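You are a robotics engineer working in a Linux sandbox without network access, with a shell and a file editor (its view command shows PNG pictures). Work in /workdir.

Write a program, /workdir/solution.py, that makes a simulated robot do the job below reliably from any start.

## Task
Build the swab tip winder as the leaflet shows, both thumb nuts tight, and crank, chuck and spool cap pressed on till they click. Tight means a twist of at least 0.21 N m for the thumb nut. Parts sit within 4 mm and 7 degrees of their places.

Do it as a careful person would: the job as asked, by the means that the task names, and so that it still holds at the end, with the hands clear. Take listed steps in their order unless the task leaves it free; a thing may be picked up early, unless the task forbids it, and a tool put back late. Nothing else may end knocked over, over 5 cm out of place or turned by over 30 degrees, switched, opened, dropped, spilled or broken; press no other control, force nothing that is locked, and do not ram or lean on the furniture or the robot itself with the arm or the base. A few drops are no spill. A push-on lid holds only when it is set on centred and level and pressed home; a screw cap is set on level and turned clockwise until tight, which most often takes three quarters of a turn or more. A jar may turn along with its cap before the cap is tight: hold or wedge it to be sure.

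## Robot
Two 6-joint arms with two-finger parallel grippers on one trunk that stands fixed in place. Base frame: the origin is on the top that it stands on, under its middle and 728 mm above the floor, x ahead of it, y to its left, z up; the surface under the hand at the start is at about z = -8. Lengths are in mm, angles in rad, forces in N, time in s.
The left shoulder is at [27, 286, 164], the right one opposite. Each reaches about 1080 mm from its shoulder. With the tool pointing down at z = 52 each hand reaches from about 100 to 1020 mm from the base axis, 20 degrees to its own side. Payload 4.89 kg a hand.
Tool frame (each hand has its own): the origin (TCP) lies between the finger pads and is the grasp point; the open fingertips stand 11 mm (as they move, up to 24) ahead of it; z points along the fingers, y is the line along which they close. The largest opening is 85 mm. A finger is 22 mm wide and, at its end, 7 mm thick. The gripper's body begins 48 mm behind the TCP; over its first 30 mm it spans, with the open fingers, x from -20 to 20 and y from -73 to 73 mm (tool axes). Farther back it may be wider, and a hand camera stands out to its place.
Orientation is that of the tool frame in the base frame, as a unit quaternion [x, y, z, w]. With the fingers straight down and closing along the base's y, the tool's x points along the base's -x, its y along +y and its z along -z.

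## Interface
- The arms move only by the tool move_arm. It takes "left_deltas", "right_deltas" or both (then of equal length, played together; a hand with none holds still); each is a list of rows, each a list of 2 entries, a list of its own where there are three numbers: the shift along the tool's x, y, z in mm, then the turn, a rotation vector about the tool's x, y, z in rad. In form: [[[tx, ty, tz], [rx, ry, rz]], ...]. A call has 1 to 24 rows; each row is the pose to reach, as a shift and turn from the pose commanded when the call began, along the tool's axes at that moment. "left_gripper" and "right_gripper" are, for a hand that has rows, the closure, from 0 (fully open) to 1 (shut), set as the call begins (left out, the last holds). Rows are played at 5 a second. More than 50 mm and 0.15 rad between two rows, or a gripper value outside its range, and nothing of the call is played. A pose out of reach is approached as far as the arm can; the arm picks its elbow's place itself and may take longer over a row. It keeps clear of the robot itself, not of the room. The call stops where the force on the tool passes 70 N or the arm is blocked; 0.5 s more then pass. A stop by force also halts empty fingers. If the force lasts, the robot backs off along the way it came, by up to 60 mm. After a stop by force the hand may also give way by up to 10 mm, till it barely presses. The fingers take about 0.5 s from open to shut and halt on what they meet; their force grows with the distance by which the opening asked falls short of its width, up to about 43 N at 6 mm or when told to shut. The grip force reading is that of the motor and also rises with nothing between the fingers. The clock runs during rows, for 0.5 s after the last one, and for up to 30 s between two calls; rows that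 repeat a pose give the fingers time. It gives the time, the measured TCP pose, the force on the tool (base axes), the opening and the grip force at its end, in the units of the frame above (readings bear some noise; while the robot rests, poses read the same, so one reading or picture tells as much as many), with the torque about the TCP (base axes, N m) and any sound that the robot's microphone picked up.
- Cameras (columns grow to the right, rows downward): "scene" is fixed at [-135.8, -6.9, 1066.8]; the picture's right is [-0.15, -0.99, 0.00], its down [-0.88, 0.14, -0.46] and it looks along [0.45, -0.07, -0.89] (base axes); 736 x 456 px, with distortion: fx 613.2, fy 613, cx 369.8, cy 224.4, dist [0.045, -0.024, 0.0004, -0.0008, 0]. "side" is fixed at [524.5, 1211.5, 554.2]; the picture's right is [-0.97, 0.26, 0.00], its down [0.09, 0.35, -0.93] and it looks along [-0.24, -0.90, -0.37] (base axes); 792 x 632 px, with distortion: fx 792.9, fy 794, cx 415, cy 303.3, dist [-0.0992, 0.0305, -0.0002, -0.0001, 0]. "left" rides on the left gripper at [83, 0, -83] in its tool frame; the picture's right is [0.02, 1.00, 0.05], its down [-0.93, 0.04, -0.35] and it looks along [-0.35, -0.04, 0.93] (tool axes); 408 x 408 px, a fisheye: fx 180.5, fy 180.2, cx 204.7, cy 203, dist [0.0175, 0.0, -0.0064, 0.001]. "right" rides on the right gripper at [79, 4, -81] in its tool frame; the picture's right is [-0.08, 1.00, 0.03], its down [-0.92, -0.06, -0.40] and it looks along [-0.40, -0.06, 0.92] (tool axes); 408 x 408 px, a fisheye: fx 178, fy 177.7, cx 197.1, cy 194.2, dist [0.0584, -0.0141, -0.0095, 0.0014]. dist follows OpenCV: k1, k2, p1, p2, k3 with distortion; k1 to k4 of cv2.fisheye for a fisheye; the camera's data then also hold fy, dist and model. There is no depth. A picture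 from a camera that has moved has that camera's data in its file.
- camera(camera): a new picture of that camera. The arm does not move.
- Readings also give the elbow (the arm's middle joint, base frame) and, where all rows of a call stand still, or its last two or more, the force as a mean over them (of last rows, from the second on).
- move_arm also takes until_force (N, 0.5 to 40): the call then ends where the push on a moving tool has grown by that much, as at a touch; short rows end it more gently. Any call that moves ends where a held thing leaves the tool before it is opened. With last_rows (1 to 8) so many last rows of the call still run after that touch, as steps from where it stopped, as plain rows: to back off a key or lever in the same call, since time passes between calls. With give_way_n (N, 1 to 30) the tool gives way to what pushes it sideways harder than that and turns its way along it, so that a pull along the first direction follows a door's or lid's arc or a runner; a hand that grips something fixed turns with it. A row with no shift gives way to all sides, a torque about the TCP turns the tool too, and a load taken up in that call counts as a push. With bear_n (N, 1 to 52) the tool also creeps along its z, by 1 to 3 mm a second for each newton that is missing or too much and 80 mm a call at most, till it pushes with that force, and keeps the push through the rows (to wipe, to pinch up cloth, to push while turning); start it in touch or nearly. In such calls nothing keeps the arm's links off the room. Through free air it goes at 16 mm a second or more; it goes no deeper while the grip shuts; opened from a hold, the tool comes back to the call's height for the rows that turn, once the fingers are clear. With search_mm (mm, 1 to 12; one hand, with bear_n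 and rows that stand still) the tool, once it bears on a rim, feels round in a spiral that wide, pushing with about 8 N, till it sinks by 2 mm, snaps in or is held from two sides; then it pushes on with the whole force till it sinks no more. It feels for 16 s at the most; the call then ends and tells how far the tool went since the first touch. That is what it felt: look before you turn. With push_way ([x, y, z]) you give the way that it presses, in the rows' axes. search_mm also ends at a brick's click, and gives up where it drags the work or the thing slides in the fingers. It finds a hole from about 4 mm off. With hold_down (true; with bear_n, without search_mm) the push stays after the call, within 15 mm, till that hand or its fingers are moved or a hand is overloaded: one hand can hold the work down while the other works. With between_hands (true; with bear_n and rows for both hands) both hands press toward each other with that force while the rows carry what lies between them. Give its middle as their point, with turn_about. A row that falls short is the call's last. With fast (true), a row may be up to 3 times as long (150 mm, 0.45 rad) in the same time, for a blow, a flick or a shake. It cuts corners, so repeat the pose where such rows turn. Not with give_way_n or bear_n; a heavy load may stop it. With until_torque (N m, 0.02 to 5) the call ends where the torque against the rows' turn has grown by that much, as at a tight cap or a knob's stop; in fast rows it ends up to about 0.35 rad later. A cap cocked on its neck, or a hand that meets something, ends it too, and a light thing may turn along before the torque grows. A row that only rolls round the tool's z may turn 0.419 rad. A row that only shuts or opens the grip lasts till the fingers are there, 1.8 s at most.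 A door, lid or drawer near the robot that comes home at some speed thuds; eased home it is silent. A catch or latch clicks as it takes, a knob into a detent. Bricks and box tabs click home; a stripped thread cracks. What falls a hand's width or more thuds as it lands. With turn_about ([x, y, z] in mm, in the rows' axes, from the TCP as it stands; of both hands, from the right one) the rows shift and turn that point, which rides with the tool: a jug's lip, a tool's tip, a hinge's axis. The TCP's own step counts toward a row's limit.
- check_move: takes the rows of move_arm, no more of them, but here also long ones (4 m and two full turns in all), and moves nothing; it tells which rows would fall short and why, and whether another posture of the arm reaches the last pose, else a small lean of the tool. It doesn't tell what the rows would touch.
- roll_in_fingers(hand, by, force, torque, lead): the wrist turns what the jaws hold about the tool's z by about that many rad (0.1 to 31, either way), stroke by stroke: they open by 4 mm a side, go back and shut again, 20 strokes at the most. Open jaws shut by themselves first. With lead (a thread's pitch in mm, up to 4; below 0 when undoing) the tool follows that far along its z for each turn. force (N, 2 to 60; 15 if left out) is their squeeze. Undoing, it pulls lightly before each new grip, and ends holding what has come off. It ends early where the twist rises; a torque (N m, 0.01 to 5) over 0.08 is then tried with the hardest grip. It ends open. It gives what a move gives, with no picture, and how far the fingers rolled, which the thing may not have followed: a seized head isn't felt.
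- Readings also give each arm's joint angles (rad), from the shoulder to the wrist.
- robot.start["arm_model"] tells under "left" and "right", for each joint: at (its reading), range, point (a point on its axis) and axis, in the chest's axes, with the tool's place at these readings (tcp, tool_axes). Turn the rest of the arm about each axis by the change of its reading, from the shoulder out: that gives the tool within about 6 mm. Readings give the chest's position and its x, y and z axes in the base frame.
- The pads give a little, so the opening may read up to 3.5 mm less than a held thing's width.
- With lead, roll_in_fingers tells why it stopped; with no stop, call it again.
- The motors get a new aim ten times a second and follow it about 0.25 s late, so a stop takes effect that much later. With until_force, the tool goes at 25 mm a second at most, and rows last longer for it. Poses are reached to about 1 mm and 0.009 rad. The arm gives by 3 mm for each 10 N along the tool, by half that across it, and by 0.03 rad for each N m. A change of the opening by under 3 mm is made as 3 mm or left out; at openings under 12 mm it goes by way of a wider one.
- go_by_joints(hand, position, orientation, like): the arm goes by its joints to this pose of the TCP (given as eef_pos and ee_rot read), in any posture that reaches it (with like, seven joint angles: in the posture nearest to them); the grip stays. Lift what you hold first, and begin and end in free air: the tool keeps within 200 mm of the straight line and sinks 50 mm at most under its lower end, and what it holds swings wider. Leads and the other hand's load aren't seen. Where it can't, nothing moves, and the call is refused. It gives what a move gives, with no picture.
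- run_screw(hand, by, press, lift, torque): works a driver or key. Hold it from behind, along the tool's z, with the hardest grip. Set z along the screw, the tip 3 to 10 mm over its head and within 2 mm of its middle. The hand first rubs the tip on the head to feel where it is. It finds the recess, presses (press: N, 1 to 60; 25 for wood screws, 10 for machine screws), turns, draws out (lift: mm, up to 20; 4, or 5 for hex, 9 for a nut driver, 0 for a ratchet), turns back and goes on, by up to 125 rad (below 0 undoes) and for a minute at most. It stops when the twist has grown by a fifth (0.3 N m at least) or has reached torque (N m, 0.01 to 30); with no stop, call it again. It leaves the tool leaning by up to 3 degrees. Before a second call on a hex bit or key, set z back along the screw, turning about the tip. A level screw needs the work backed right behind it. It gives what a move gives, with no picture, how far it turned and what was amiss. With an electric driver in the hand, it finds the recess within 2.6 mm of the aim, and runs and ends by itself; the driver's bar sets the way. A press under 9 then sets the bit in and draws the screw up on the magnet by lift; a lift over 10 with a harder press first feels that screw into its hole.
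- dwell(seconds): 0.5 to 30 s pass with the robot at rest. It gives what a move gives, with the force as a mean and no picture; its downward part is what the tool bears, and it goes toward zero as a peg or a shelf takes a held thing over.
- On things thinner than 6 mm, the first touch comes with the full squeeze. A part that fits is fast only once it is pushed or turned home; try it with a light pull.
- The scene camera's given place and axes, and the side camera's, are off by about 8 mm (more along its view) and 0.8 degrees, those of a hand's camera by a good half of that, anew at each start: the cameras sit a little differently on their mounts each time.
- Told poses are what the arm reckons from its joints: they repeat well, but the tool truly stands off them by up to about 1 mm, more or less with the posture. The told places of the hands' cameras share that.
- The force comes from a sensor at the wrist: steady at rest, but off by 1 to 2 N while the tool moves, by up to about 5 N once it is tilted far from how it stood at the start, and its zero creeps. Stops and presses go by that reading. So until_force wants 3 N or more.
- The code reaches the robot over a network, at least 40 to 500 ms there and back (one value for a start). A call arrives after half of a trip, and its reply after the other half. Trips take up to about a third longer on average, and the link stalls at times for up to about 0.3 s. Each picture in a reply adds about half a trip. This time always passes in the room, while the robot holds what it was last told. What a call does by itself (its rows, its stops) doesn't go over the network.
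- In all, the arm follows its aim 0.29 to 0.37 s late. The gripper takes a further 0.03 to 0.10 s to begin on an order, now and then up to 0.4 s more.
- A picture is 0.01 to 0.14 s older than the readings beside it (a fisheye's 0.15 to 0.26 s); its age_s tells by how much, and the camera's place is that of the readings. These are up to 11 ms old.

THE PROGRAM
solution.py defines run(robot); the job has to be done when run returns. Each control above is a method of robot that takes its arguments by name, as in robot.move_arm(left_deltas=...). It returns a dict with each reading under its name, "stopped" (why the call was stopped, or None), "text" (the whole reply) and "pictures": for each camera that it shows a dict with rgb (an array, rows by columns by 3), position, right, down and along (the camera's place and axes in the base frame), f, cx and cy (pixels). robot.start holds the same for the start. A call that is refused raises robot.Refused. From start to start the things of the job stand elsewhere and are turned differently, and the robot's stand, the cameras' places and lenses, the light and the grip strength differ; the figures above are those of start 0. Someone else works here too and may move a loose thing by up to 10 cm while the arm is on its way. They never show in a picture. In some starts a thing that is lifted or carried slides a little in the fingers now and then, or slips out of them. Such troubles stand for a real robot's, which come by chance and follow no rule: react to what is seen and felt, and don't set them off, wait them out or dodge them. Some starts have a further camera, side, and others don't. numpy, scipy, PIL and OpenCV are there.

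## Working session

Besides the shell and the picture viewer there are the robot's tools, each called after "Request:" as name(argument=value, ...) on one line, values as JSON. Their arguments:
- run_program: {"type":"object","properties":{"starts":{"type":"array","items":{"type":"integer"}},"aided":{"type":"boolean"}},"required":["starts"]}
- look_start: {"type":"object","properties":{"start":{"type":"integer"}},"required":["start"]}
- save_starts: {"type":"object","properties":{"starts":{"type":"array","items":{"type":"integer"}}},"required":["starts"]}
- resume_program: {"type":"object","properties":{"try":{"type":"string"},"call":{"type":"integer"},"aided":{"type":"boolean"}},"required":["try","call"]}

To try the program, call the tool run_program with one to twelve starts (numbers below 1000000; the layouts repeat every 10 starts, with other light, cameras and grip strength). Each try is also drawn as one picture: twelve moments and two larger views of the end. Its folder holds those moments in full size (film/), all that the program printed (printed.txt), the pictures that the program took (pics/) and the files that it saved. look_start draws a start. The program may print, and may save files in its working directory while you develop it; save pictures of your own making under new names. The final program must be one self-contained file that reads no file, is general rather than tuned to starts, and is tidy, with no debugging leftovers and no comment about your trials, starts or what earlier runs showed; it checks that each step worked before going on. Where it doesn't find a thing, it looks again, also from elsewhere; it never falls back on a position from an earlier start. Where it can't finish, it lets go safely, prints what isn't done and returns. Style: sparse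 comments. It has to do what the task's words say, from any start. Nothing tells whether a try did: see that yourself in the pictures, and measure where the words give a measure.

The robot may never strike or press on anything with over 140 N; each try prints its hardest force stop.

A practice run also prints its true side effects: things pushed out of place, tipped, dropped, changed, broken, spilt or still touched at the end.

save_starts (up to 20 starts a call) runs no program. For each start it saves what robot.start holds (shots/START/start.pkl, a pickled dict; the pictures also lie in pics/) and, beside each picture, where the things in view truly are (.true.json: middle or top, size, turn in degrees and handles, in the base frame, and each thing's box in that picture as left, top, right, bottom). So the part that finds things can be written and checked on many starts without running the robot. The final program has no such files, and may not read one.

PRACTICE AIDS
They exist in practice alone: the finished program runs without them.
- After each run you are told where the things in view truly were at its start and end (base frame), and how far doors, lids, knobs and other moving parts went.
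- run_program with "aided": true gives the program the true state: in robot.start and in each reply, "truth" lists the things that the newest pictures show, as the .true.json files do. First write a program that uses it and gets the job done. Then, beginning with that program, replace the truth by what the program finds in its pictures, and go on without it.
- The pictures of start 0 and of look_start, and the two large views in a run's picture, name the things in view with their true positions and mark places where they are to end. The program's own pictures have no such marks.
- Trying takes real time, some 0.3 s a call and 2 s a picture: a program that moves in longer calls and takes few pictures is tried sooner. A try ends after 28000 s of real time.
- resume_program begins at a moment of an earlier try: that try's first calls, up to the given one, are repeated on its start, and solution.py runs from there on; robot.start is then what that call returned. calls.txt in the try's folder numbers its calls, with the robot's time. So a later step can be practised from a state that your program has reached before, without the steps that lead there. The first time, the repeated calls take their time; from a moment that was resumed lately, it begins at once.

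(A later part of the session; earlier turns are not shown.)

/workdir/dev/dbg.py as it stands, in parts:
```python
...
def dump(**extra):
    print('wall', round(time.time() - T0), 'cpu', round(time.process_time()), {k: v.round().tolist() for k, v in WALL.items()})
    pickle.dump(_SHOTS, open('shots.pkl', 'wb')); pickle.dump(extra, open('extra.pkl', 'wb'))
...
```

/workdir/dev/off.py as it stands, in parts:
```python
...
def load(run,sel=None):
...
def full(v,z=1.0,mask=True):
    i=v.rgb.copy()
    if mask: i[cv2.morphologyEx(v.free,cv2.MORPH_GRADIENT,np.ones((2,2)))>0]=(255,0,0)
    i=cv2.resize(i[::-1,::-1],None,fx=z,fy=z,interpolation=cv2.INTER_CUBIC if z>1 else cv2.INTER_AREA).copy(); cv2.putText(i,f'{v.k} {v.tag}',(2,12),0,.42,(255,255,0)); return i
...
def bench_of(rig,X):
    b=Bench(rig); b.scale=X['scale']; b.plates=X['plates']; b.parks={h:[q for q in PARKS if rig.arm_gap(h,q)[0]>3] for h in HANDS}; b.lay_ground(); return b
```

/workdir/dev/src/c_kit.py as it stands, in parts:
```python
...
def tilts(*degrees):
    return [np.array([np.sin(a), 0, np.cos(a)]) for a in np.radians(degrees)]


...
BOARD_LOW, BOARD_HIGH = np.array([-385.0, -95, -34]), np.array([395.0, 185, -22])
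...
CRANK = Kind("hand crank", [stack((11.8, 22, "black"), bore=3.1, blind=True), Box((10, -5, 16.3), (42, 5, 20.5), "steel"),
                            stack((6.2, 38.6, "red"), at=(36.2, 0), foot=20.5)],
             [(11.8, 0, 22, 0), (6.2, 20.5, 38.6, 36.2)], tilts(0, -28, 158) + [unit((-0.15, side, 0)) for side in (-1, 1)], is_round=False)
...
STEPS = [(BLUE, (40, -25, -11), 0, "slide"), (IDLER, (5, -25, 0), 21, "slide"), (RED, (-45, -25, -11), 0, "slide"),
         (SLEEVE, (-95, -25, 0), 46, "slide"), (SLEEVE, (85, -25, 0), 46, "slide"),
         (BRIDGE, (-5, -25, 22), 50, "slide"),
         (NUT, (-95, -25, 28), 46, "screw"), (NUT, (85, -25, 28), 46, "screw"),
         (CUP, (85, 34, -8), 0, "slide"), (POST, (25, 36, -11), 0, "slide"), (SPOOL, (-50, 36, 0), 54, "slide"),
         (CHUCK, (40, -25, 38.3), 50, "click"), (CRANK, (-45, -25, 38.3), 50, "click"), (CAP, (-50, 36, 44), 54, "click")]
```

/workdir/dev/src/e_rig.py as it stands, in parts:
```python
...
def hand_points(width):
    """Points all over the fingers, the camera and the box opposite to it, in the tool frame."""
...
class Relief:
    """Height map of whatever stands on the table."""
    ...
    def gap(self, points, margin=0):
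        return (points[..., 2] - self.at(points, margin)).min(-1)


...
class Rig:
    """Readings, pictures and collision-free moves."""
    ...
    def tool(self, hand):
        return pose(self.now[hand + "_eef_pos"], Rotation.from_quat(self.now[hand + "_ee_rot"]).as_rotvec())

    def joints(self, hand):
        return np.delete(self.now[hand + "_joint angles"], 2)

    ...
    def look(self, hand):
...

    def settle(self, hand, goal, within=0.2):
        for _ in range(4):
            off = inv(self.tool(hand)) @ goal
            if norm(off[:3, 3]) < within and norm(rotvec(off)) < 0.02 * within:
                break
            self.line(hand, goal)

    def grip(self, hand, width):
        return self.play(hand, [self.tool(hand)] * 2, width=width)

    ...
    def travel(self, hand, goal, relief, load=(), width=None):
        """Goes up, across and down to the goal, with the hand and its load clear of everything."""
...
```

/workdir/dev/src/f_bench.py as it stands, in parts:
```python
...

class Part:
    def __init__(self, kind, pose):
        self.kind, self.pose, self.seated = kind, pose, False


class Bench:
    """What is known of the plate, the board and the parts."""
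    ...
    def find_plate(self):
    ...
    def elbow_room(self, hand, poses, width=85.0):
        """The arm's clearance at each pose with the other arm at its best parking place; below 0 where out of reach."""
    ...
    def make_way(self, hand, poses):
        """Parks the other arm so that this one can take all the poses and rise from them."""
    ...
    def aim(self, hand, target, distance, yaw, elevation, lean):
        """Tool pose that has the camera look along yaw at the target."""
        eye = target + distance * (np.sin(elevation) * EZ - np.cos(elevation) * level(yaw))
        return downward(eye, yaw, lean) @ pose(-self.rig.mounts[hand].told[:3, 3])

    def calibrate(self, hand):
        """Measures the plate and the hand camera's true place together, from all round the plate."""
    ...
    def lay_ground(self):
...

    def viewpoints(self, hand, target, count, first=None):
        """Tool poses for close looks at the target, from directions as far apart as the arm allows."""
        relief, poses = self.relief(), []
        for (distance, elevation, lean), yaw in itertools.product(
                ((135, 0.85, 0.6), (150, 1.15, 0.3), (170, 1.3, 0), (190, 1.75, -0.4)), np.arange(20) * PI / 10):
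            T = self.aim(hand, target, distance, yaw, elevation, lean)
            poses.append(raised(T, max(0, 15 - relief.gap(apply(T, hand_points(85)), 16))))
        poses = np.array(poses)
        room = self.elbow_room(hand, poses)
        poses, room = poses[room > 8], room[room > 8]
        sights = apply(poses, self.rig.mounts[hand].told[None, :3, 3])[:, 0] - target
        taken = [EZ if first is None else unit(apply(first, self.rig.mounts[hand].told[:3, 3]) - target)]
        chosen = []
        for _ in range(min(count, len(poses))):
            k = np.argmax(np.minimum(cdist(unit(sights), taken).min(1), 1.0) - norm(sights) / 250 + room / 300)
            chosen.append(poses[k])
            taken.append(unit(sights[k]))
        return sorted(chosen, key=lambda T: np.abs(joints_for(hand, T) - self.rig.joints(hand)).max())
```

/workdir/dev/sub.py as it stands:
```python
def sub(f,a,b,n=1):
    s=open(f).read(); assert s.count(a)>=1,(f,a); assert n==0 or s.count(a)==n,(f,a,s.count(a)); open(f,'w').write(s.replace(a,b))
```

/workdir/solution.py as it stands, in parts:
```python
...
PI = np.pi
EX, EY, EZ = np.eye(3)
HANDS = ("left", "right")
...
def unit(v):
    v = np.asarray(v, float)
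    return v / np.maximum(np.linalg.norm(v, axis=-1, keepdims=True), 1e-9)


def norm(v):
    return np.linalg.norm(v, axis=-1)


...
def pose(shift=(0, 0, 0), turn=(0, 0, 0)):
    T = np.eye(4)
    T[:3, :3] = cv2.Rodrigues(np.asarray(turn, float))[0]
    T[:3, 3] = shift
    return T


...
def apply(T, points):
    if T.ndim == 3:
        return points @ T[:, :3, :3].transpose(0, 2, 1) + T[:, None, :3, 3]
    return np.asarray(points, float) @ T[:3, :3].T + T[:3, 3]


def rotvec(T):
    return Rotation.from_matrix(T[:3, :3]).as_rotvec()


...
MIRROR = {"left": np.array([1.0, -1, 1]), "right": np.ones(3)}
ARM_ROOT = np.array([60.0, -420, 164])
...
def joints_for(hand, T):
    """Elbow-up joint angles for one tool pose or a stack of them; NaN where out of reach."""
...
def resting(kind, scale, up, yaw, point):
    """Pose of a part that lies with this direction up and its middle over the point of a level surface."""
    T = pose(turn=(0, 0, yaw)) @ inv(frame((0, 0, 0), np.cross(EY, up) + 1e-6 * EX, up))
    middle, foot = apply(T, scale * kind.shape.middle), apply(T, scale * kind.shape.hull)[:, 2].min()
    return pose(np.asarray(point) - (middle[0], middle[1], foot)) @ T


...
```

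View /workdir/tmp/a.png

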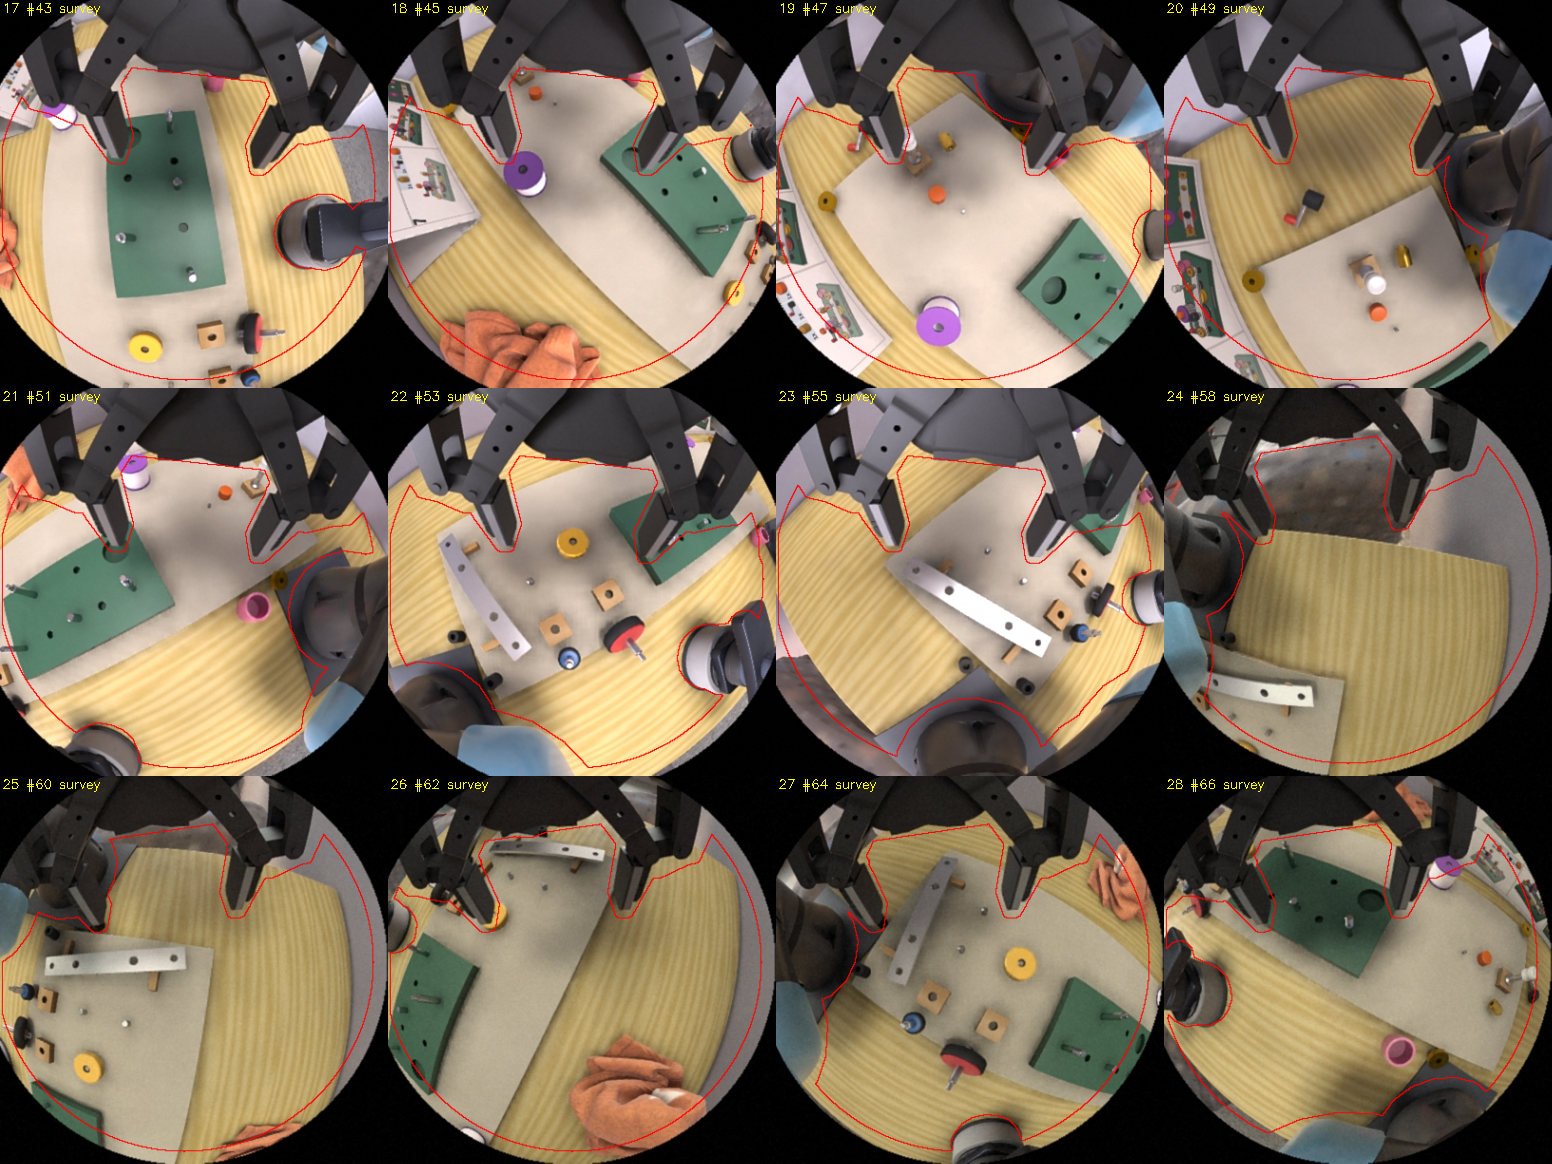

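```bash
cd /workdir/dev; cat > p1.py <<'E'
from sub import sub
f='src/f_bench.py'; s=open(f).read()
s=s[:s.index("    def viewpoints(")]+'''    def stances(self, hand, target, styles, relief):
        """Tool poses from which the camera can look at the target, the lines of sight and the arm's clearance."""
        poses = np.array([self.aim(hand, target, distance, yaw, elevation, lean)
                          for distance, elevation, lean in styles for yaw in np.arange(20) * PI / 10])
        poses[:, 2, 3] += np.maximum(0, 15 - relief.gap(apply(poses, hand_points(85)), 16))
        room = self.elbow_room(hand, poses)
        sights = apply(poses, self.rig.mounts[hand].told[None, :3, 3])[:, 0] - target
        return poses[room > 8], sights[room > 8], room[room > 8]

    def handiest(self, target, styles=CLOSE):
        return max(HANDS, key=lambda hand: self.stances(hand, target, styles, self.ground)[2].sum())

    def shoot(self, hand, T, relief):
        """A list with the picture from that pose, empty if the hand cannot get there."""
        try:
            self.make_way(hand, [T])
            self.rig.travel(hand, T, relief, width=85)
        except Failed:
            return []
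        return [self.rig.look(hand)]

    def overlook(self, targets):
        """Pictures from high over each target, whatever may stand there."""
        rig, views = self.rig, []
        roof = Relief(np.maximum(self.relief().heights, np.float32(self.board + 85)))
        hands = [self.handiest(target, HIGH[:2]) for target in targets]
        for hand, target in sorted(zip(hands, targets), key=lambda pair: pair[0] != hands[0]):
            poses, sights, room = self.stances(hand, target, HIGH, roof)
            effort = np.abs(joints_for(hand, poses) - rig.joints(hand)).max(1)
            for k in np.argsort(0.5 * effort + norm(sights) / 20 - room / 60)[:1]:
                views += self.shoot(hand, poses[k], roof)
        return views

    def close_ups(self, hand, target, count, taken=(EZ,)):
        """Pictures of the target from directions as far apart, and from those taken, as the arm allows."""
        relief, taken, chosen = self.relief(), list(taken), []
        poses, sights, room = self.stances(hand, target, CLOSE, relief)
        blocked = relief.gap(target + unit(sights)[:, None] * np.arange(40, 120, 4)[:, None], 6) < 0
        for _ in range(min(count, len(poses))):
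            k = np.argmax(np.minimum(cdist(unit(sights), unit(taken)).min(1), 0.9) - norm(sights) / 250 + room / 300 - blocked / 2)
            chosen.append(poses[k])
            taken.append(sights[k])
        chosen.sort(key=lambda T: np.abs(joints_for(hand, T) - self.rig.joints(hand)).max())
        return [view for T in chosen for view in self.shoot(hand, T, relief)]

    def survey(self, scatter=0.0):
        spots = np.column_stack([SURVEY + scatter * self.rig.random.normal(size=SURVEY.shape), np.full(len(SURVEY), BOARD_HIGH[2])])
        return self.overlook(apply(self.rig.bench, spots))
'''
s=s.replace('''

class Part:''','''
# Ways to look at a point: distance, elevation, lean of the tool.
CLOSE = ((135, 0.85, 0.6), (150, 1.15, 0.3), (170, 1.3, 0), (190, 1.75, -0.4))
HIGH = ((225, PI / 2, -0.2), (240, 1.25, 0), (270, 1.0, 0.2))
SURVEY = np.array([(0, 140), (140, 110), (270, 110), (400, 110), (400, -90), (270, -90), (140, -110), (0, -130),
                   (-140, -110), (-270, -90), (-400, -90), (-400, 110), (-270, 110), (-140, 110)])


class Part:''')
open(f,'w').write(s)
f='src/e_rig.py'; s=open(f).read()
a=s.index("    def settle("); b=s.index("    def grip(")
open(f,'w').write(s[:a]+s[b:])
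sub('src/c_kit.py','(85, 34, -8)','(85, 34, -11)')
E
python3 p1.py
cat > e8.py <<'E'

def run(robot):
    rig=Rig(robot); b=Bench(rig)
    try:
        b.find_plate()
        for h in HANDS:
            rig.tag='cal'
            v,share=b.calibrate(h); T=b.plates[h]
            print(h,len(v),round(share,2),T[:3,3],np.degrees(rotvec(T)),round(b.scale,4),rig.now['time_s'])
        b.lay_ground(); rig.tag='survey'
        print('survey',len(b.survey()),rig.now['time_s'])
        things={}; K={k.name:k for k,*_ in STEPS}
        for s in _SHOTS:
            for t in s['truth']:
                if t['name'] in K: things[(t['name'],tuple(np.round(np.array(t['centre'])/10)))]=t
        for t in things.values():
            k=K[t['name']]; up=k.rests[-1] if k is CRANK else tilts(t['tilt'])[0]
            for yaw in ([np.radians(t['yaw'])] if t['tilt']<5 else np.arange(8)*PI/4):
                T=resting(k,b.scale,up,yaw,t['centre']); b.parts.append(Part(k,pose(t['centre']-apply(T,b.scale*k.shape.middle))@T))
        todo=sorted(((b.handiest(np.array(t['centre'])),t['centre'][1],i,t) for i,t in enumerate(things.values())))
        n=[]
        for h,_,_,t in todo:
            rig.tag=t['name']; n.append(len(b.close_ups(h,np.array(t['centre']),3 if t['tilt']>5 else 2)))
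        print(n,rig.now['time_s'])
    except Failed as e: print('FAILED',e)
    finally:
        dump(plates=b.plates,scale=b.scale,fix={h:rig.mounts[h].fix for h in HANDS})
E
cat src/[a-z]_*.py dbg.py e8.py > ../solution.py
cat > t11.py <<'E'
from off import *
for st in (1,8):
    rig,V,X=load((8,st),lambda k,s:k<3); b=bench_of(rig,X)
    t0=time.time()
    for p in apply(rig.bench,np.column_stack([SURVEY,np.full(len(SURVEY),-22)])):
        print(p,b.handiest(p,HIGH[:2]),[[len(b.stances(h,p,[s],b.ground)[0]) for s in HIGH] for h in HANDS])
    print(time.time()-t0)
E
python3 t11.py
```

```text
[351.86  -7.85   1.68] right [[11, 19, 18], [13, 19, 19]]
[ 344.1  -150.82    1.87] left [[19, 19, 19], [19, 19, 18]]
[ 364.41 -279.22    2.01] right [[19, 19, 19], [19, 19, 19]]
[ 384.72 -407.63    2.16] right [[9, 11, 10], [18, 19, 17]]
[ 187.18 -438.87    2.4 ] left [[5, 0, 4], [5, 0, 2]]
[ 166.86 -310.47    2.26] left [[11, 11, 10], [6, 0, 3]]
[ 126.8  -185.19    2.14] left [[19, 19, 19], [11, 12, 8]]
[ 85.17 -50.04   2.01] right [[13, 19, 12], [12, 19, 12]]
[83.05 91.37  1.83] right [[11, 18, 11], [14, 19, 15]]
[ 82.5  222.9    1.66] right [[7, 0, 4], [13, 19, 17]]
[ 62.18 351.3    1.51] left [[0, 0, 0], [0, 0, 6]]
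[259.73 382.55   1.27] right [[10, 14, 8], [10, 19, 10]]
[280.04 254.15   1.41] right [[14, 18, 13], [19, 18, 18]]
[300.35 125.74   1.56] right [[19, 19, 18], [19, 19, 19]]
0.6479041576385498
[360.18 -34.86   6.62] right [[11, 18, 18], [14, 19, 19]]
[ 350.39 -177.7     6.89] right [[19, 19, 19], [19, 19, 19]]
[ 368.87 -306.38    7.14] right [[16, 19, 18], [19, 19, 18]]
[ 387.36 -435.06    7.38] right [[8, 0, 8], [19, 18, 17]]
[ 189.39 -463.5     7.5 ] right [[4, 0, 3], [6, 0, 3]]
[ 170.91 -334.82    7.26] left [[10, 6, 10], [4, 0, 3]]
[ 132.62 -208.98    7.03] left [[18, 19, 18], [11, 0, 8]]
[ 92.92 -73.25   6.78] right [[13, 19, 15], [16, 18, 16]]
[92.81 68.17  6.5 ] right [[13, 18, 16], [13, 19, 14]]
[ 94.12 199.69   6.25] right [[9, 2, 6], [17, 19, 17]]
[ 75.63 328.37   6.01] right [[0, 0, 0], [5, 0, 8]]
[273.6  356.81   5.89] right [[11, 19, 9], [13, 18, 12]]
[292.09 228.13   6.13] right [[15, 19, 14], [19, 19, 18]]
[310.57  99.45   6.37] right [[19, 19, 19], [19, 19, 19]]
0.6460435390472412
```

```bash
cd /workdir/dev; python3 - <<'E'
from sub import sub
sub('src/f_bench.py',"""        return max(HANDS, key=lambda hand: self.stances(hand, target, styles, self.ground)[2].sum())""",
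"""        return max(HANDS, key=lambda hand: min(self.stances(hand, target, styles, self.ground)[2].sum() / len(styles), 400)
                   - 0.1 * norm(target - ARM_ROOT * MIRROR[hand]))""")
E
cat src/[a-z]_*.py dbg.py e8.py > ../solution.py; free -m
```

```text
               total        used        free      shared  buff/cache   available
Mem:            3984         333        3457          13         415        3651
Swap:              0           0           0
```

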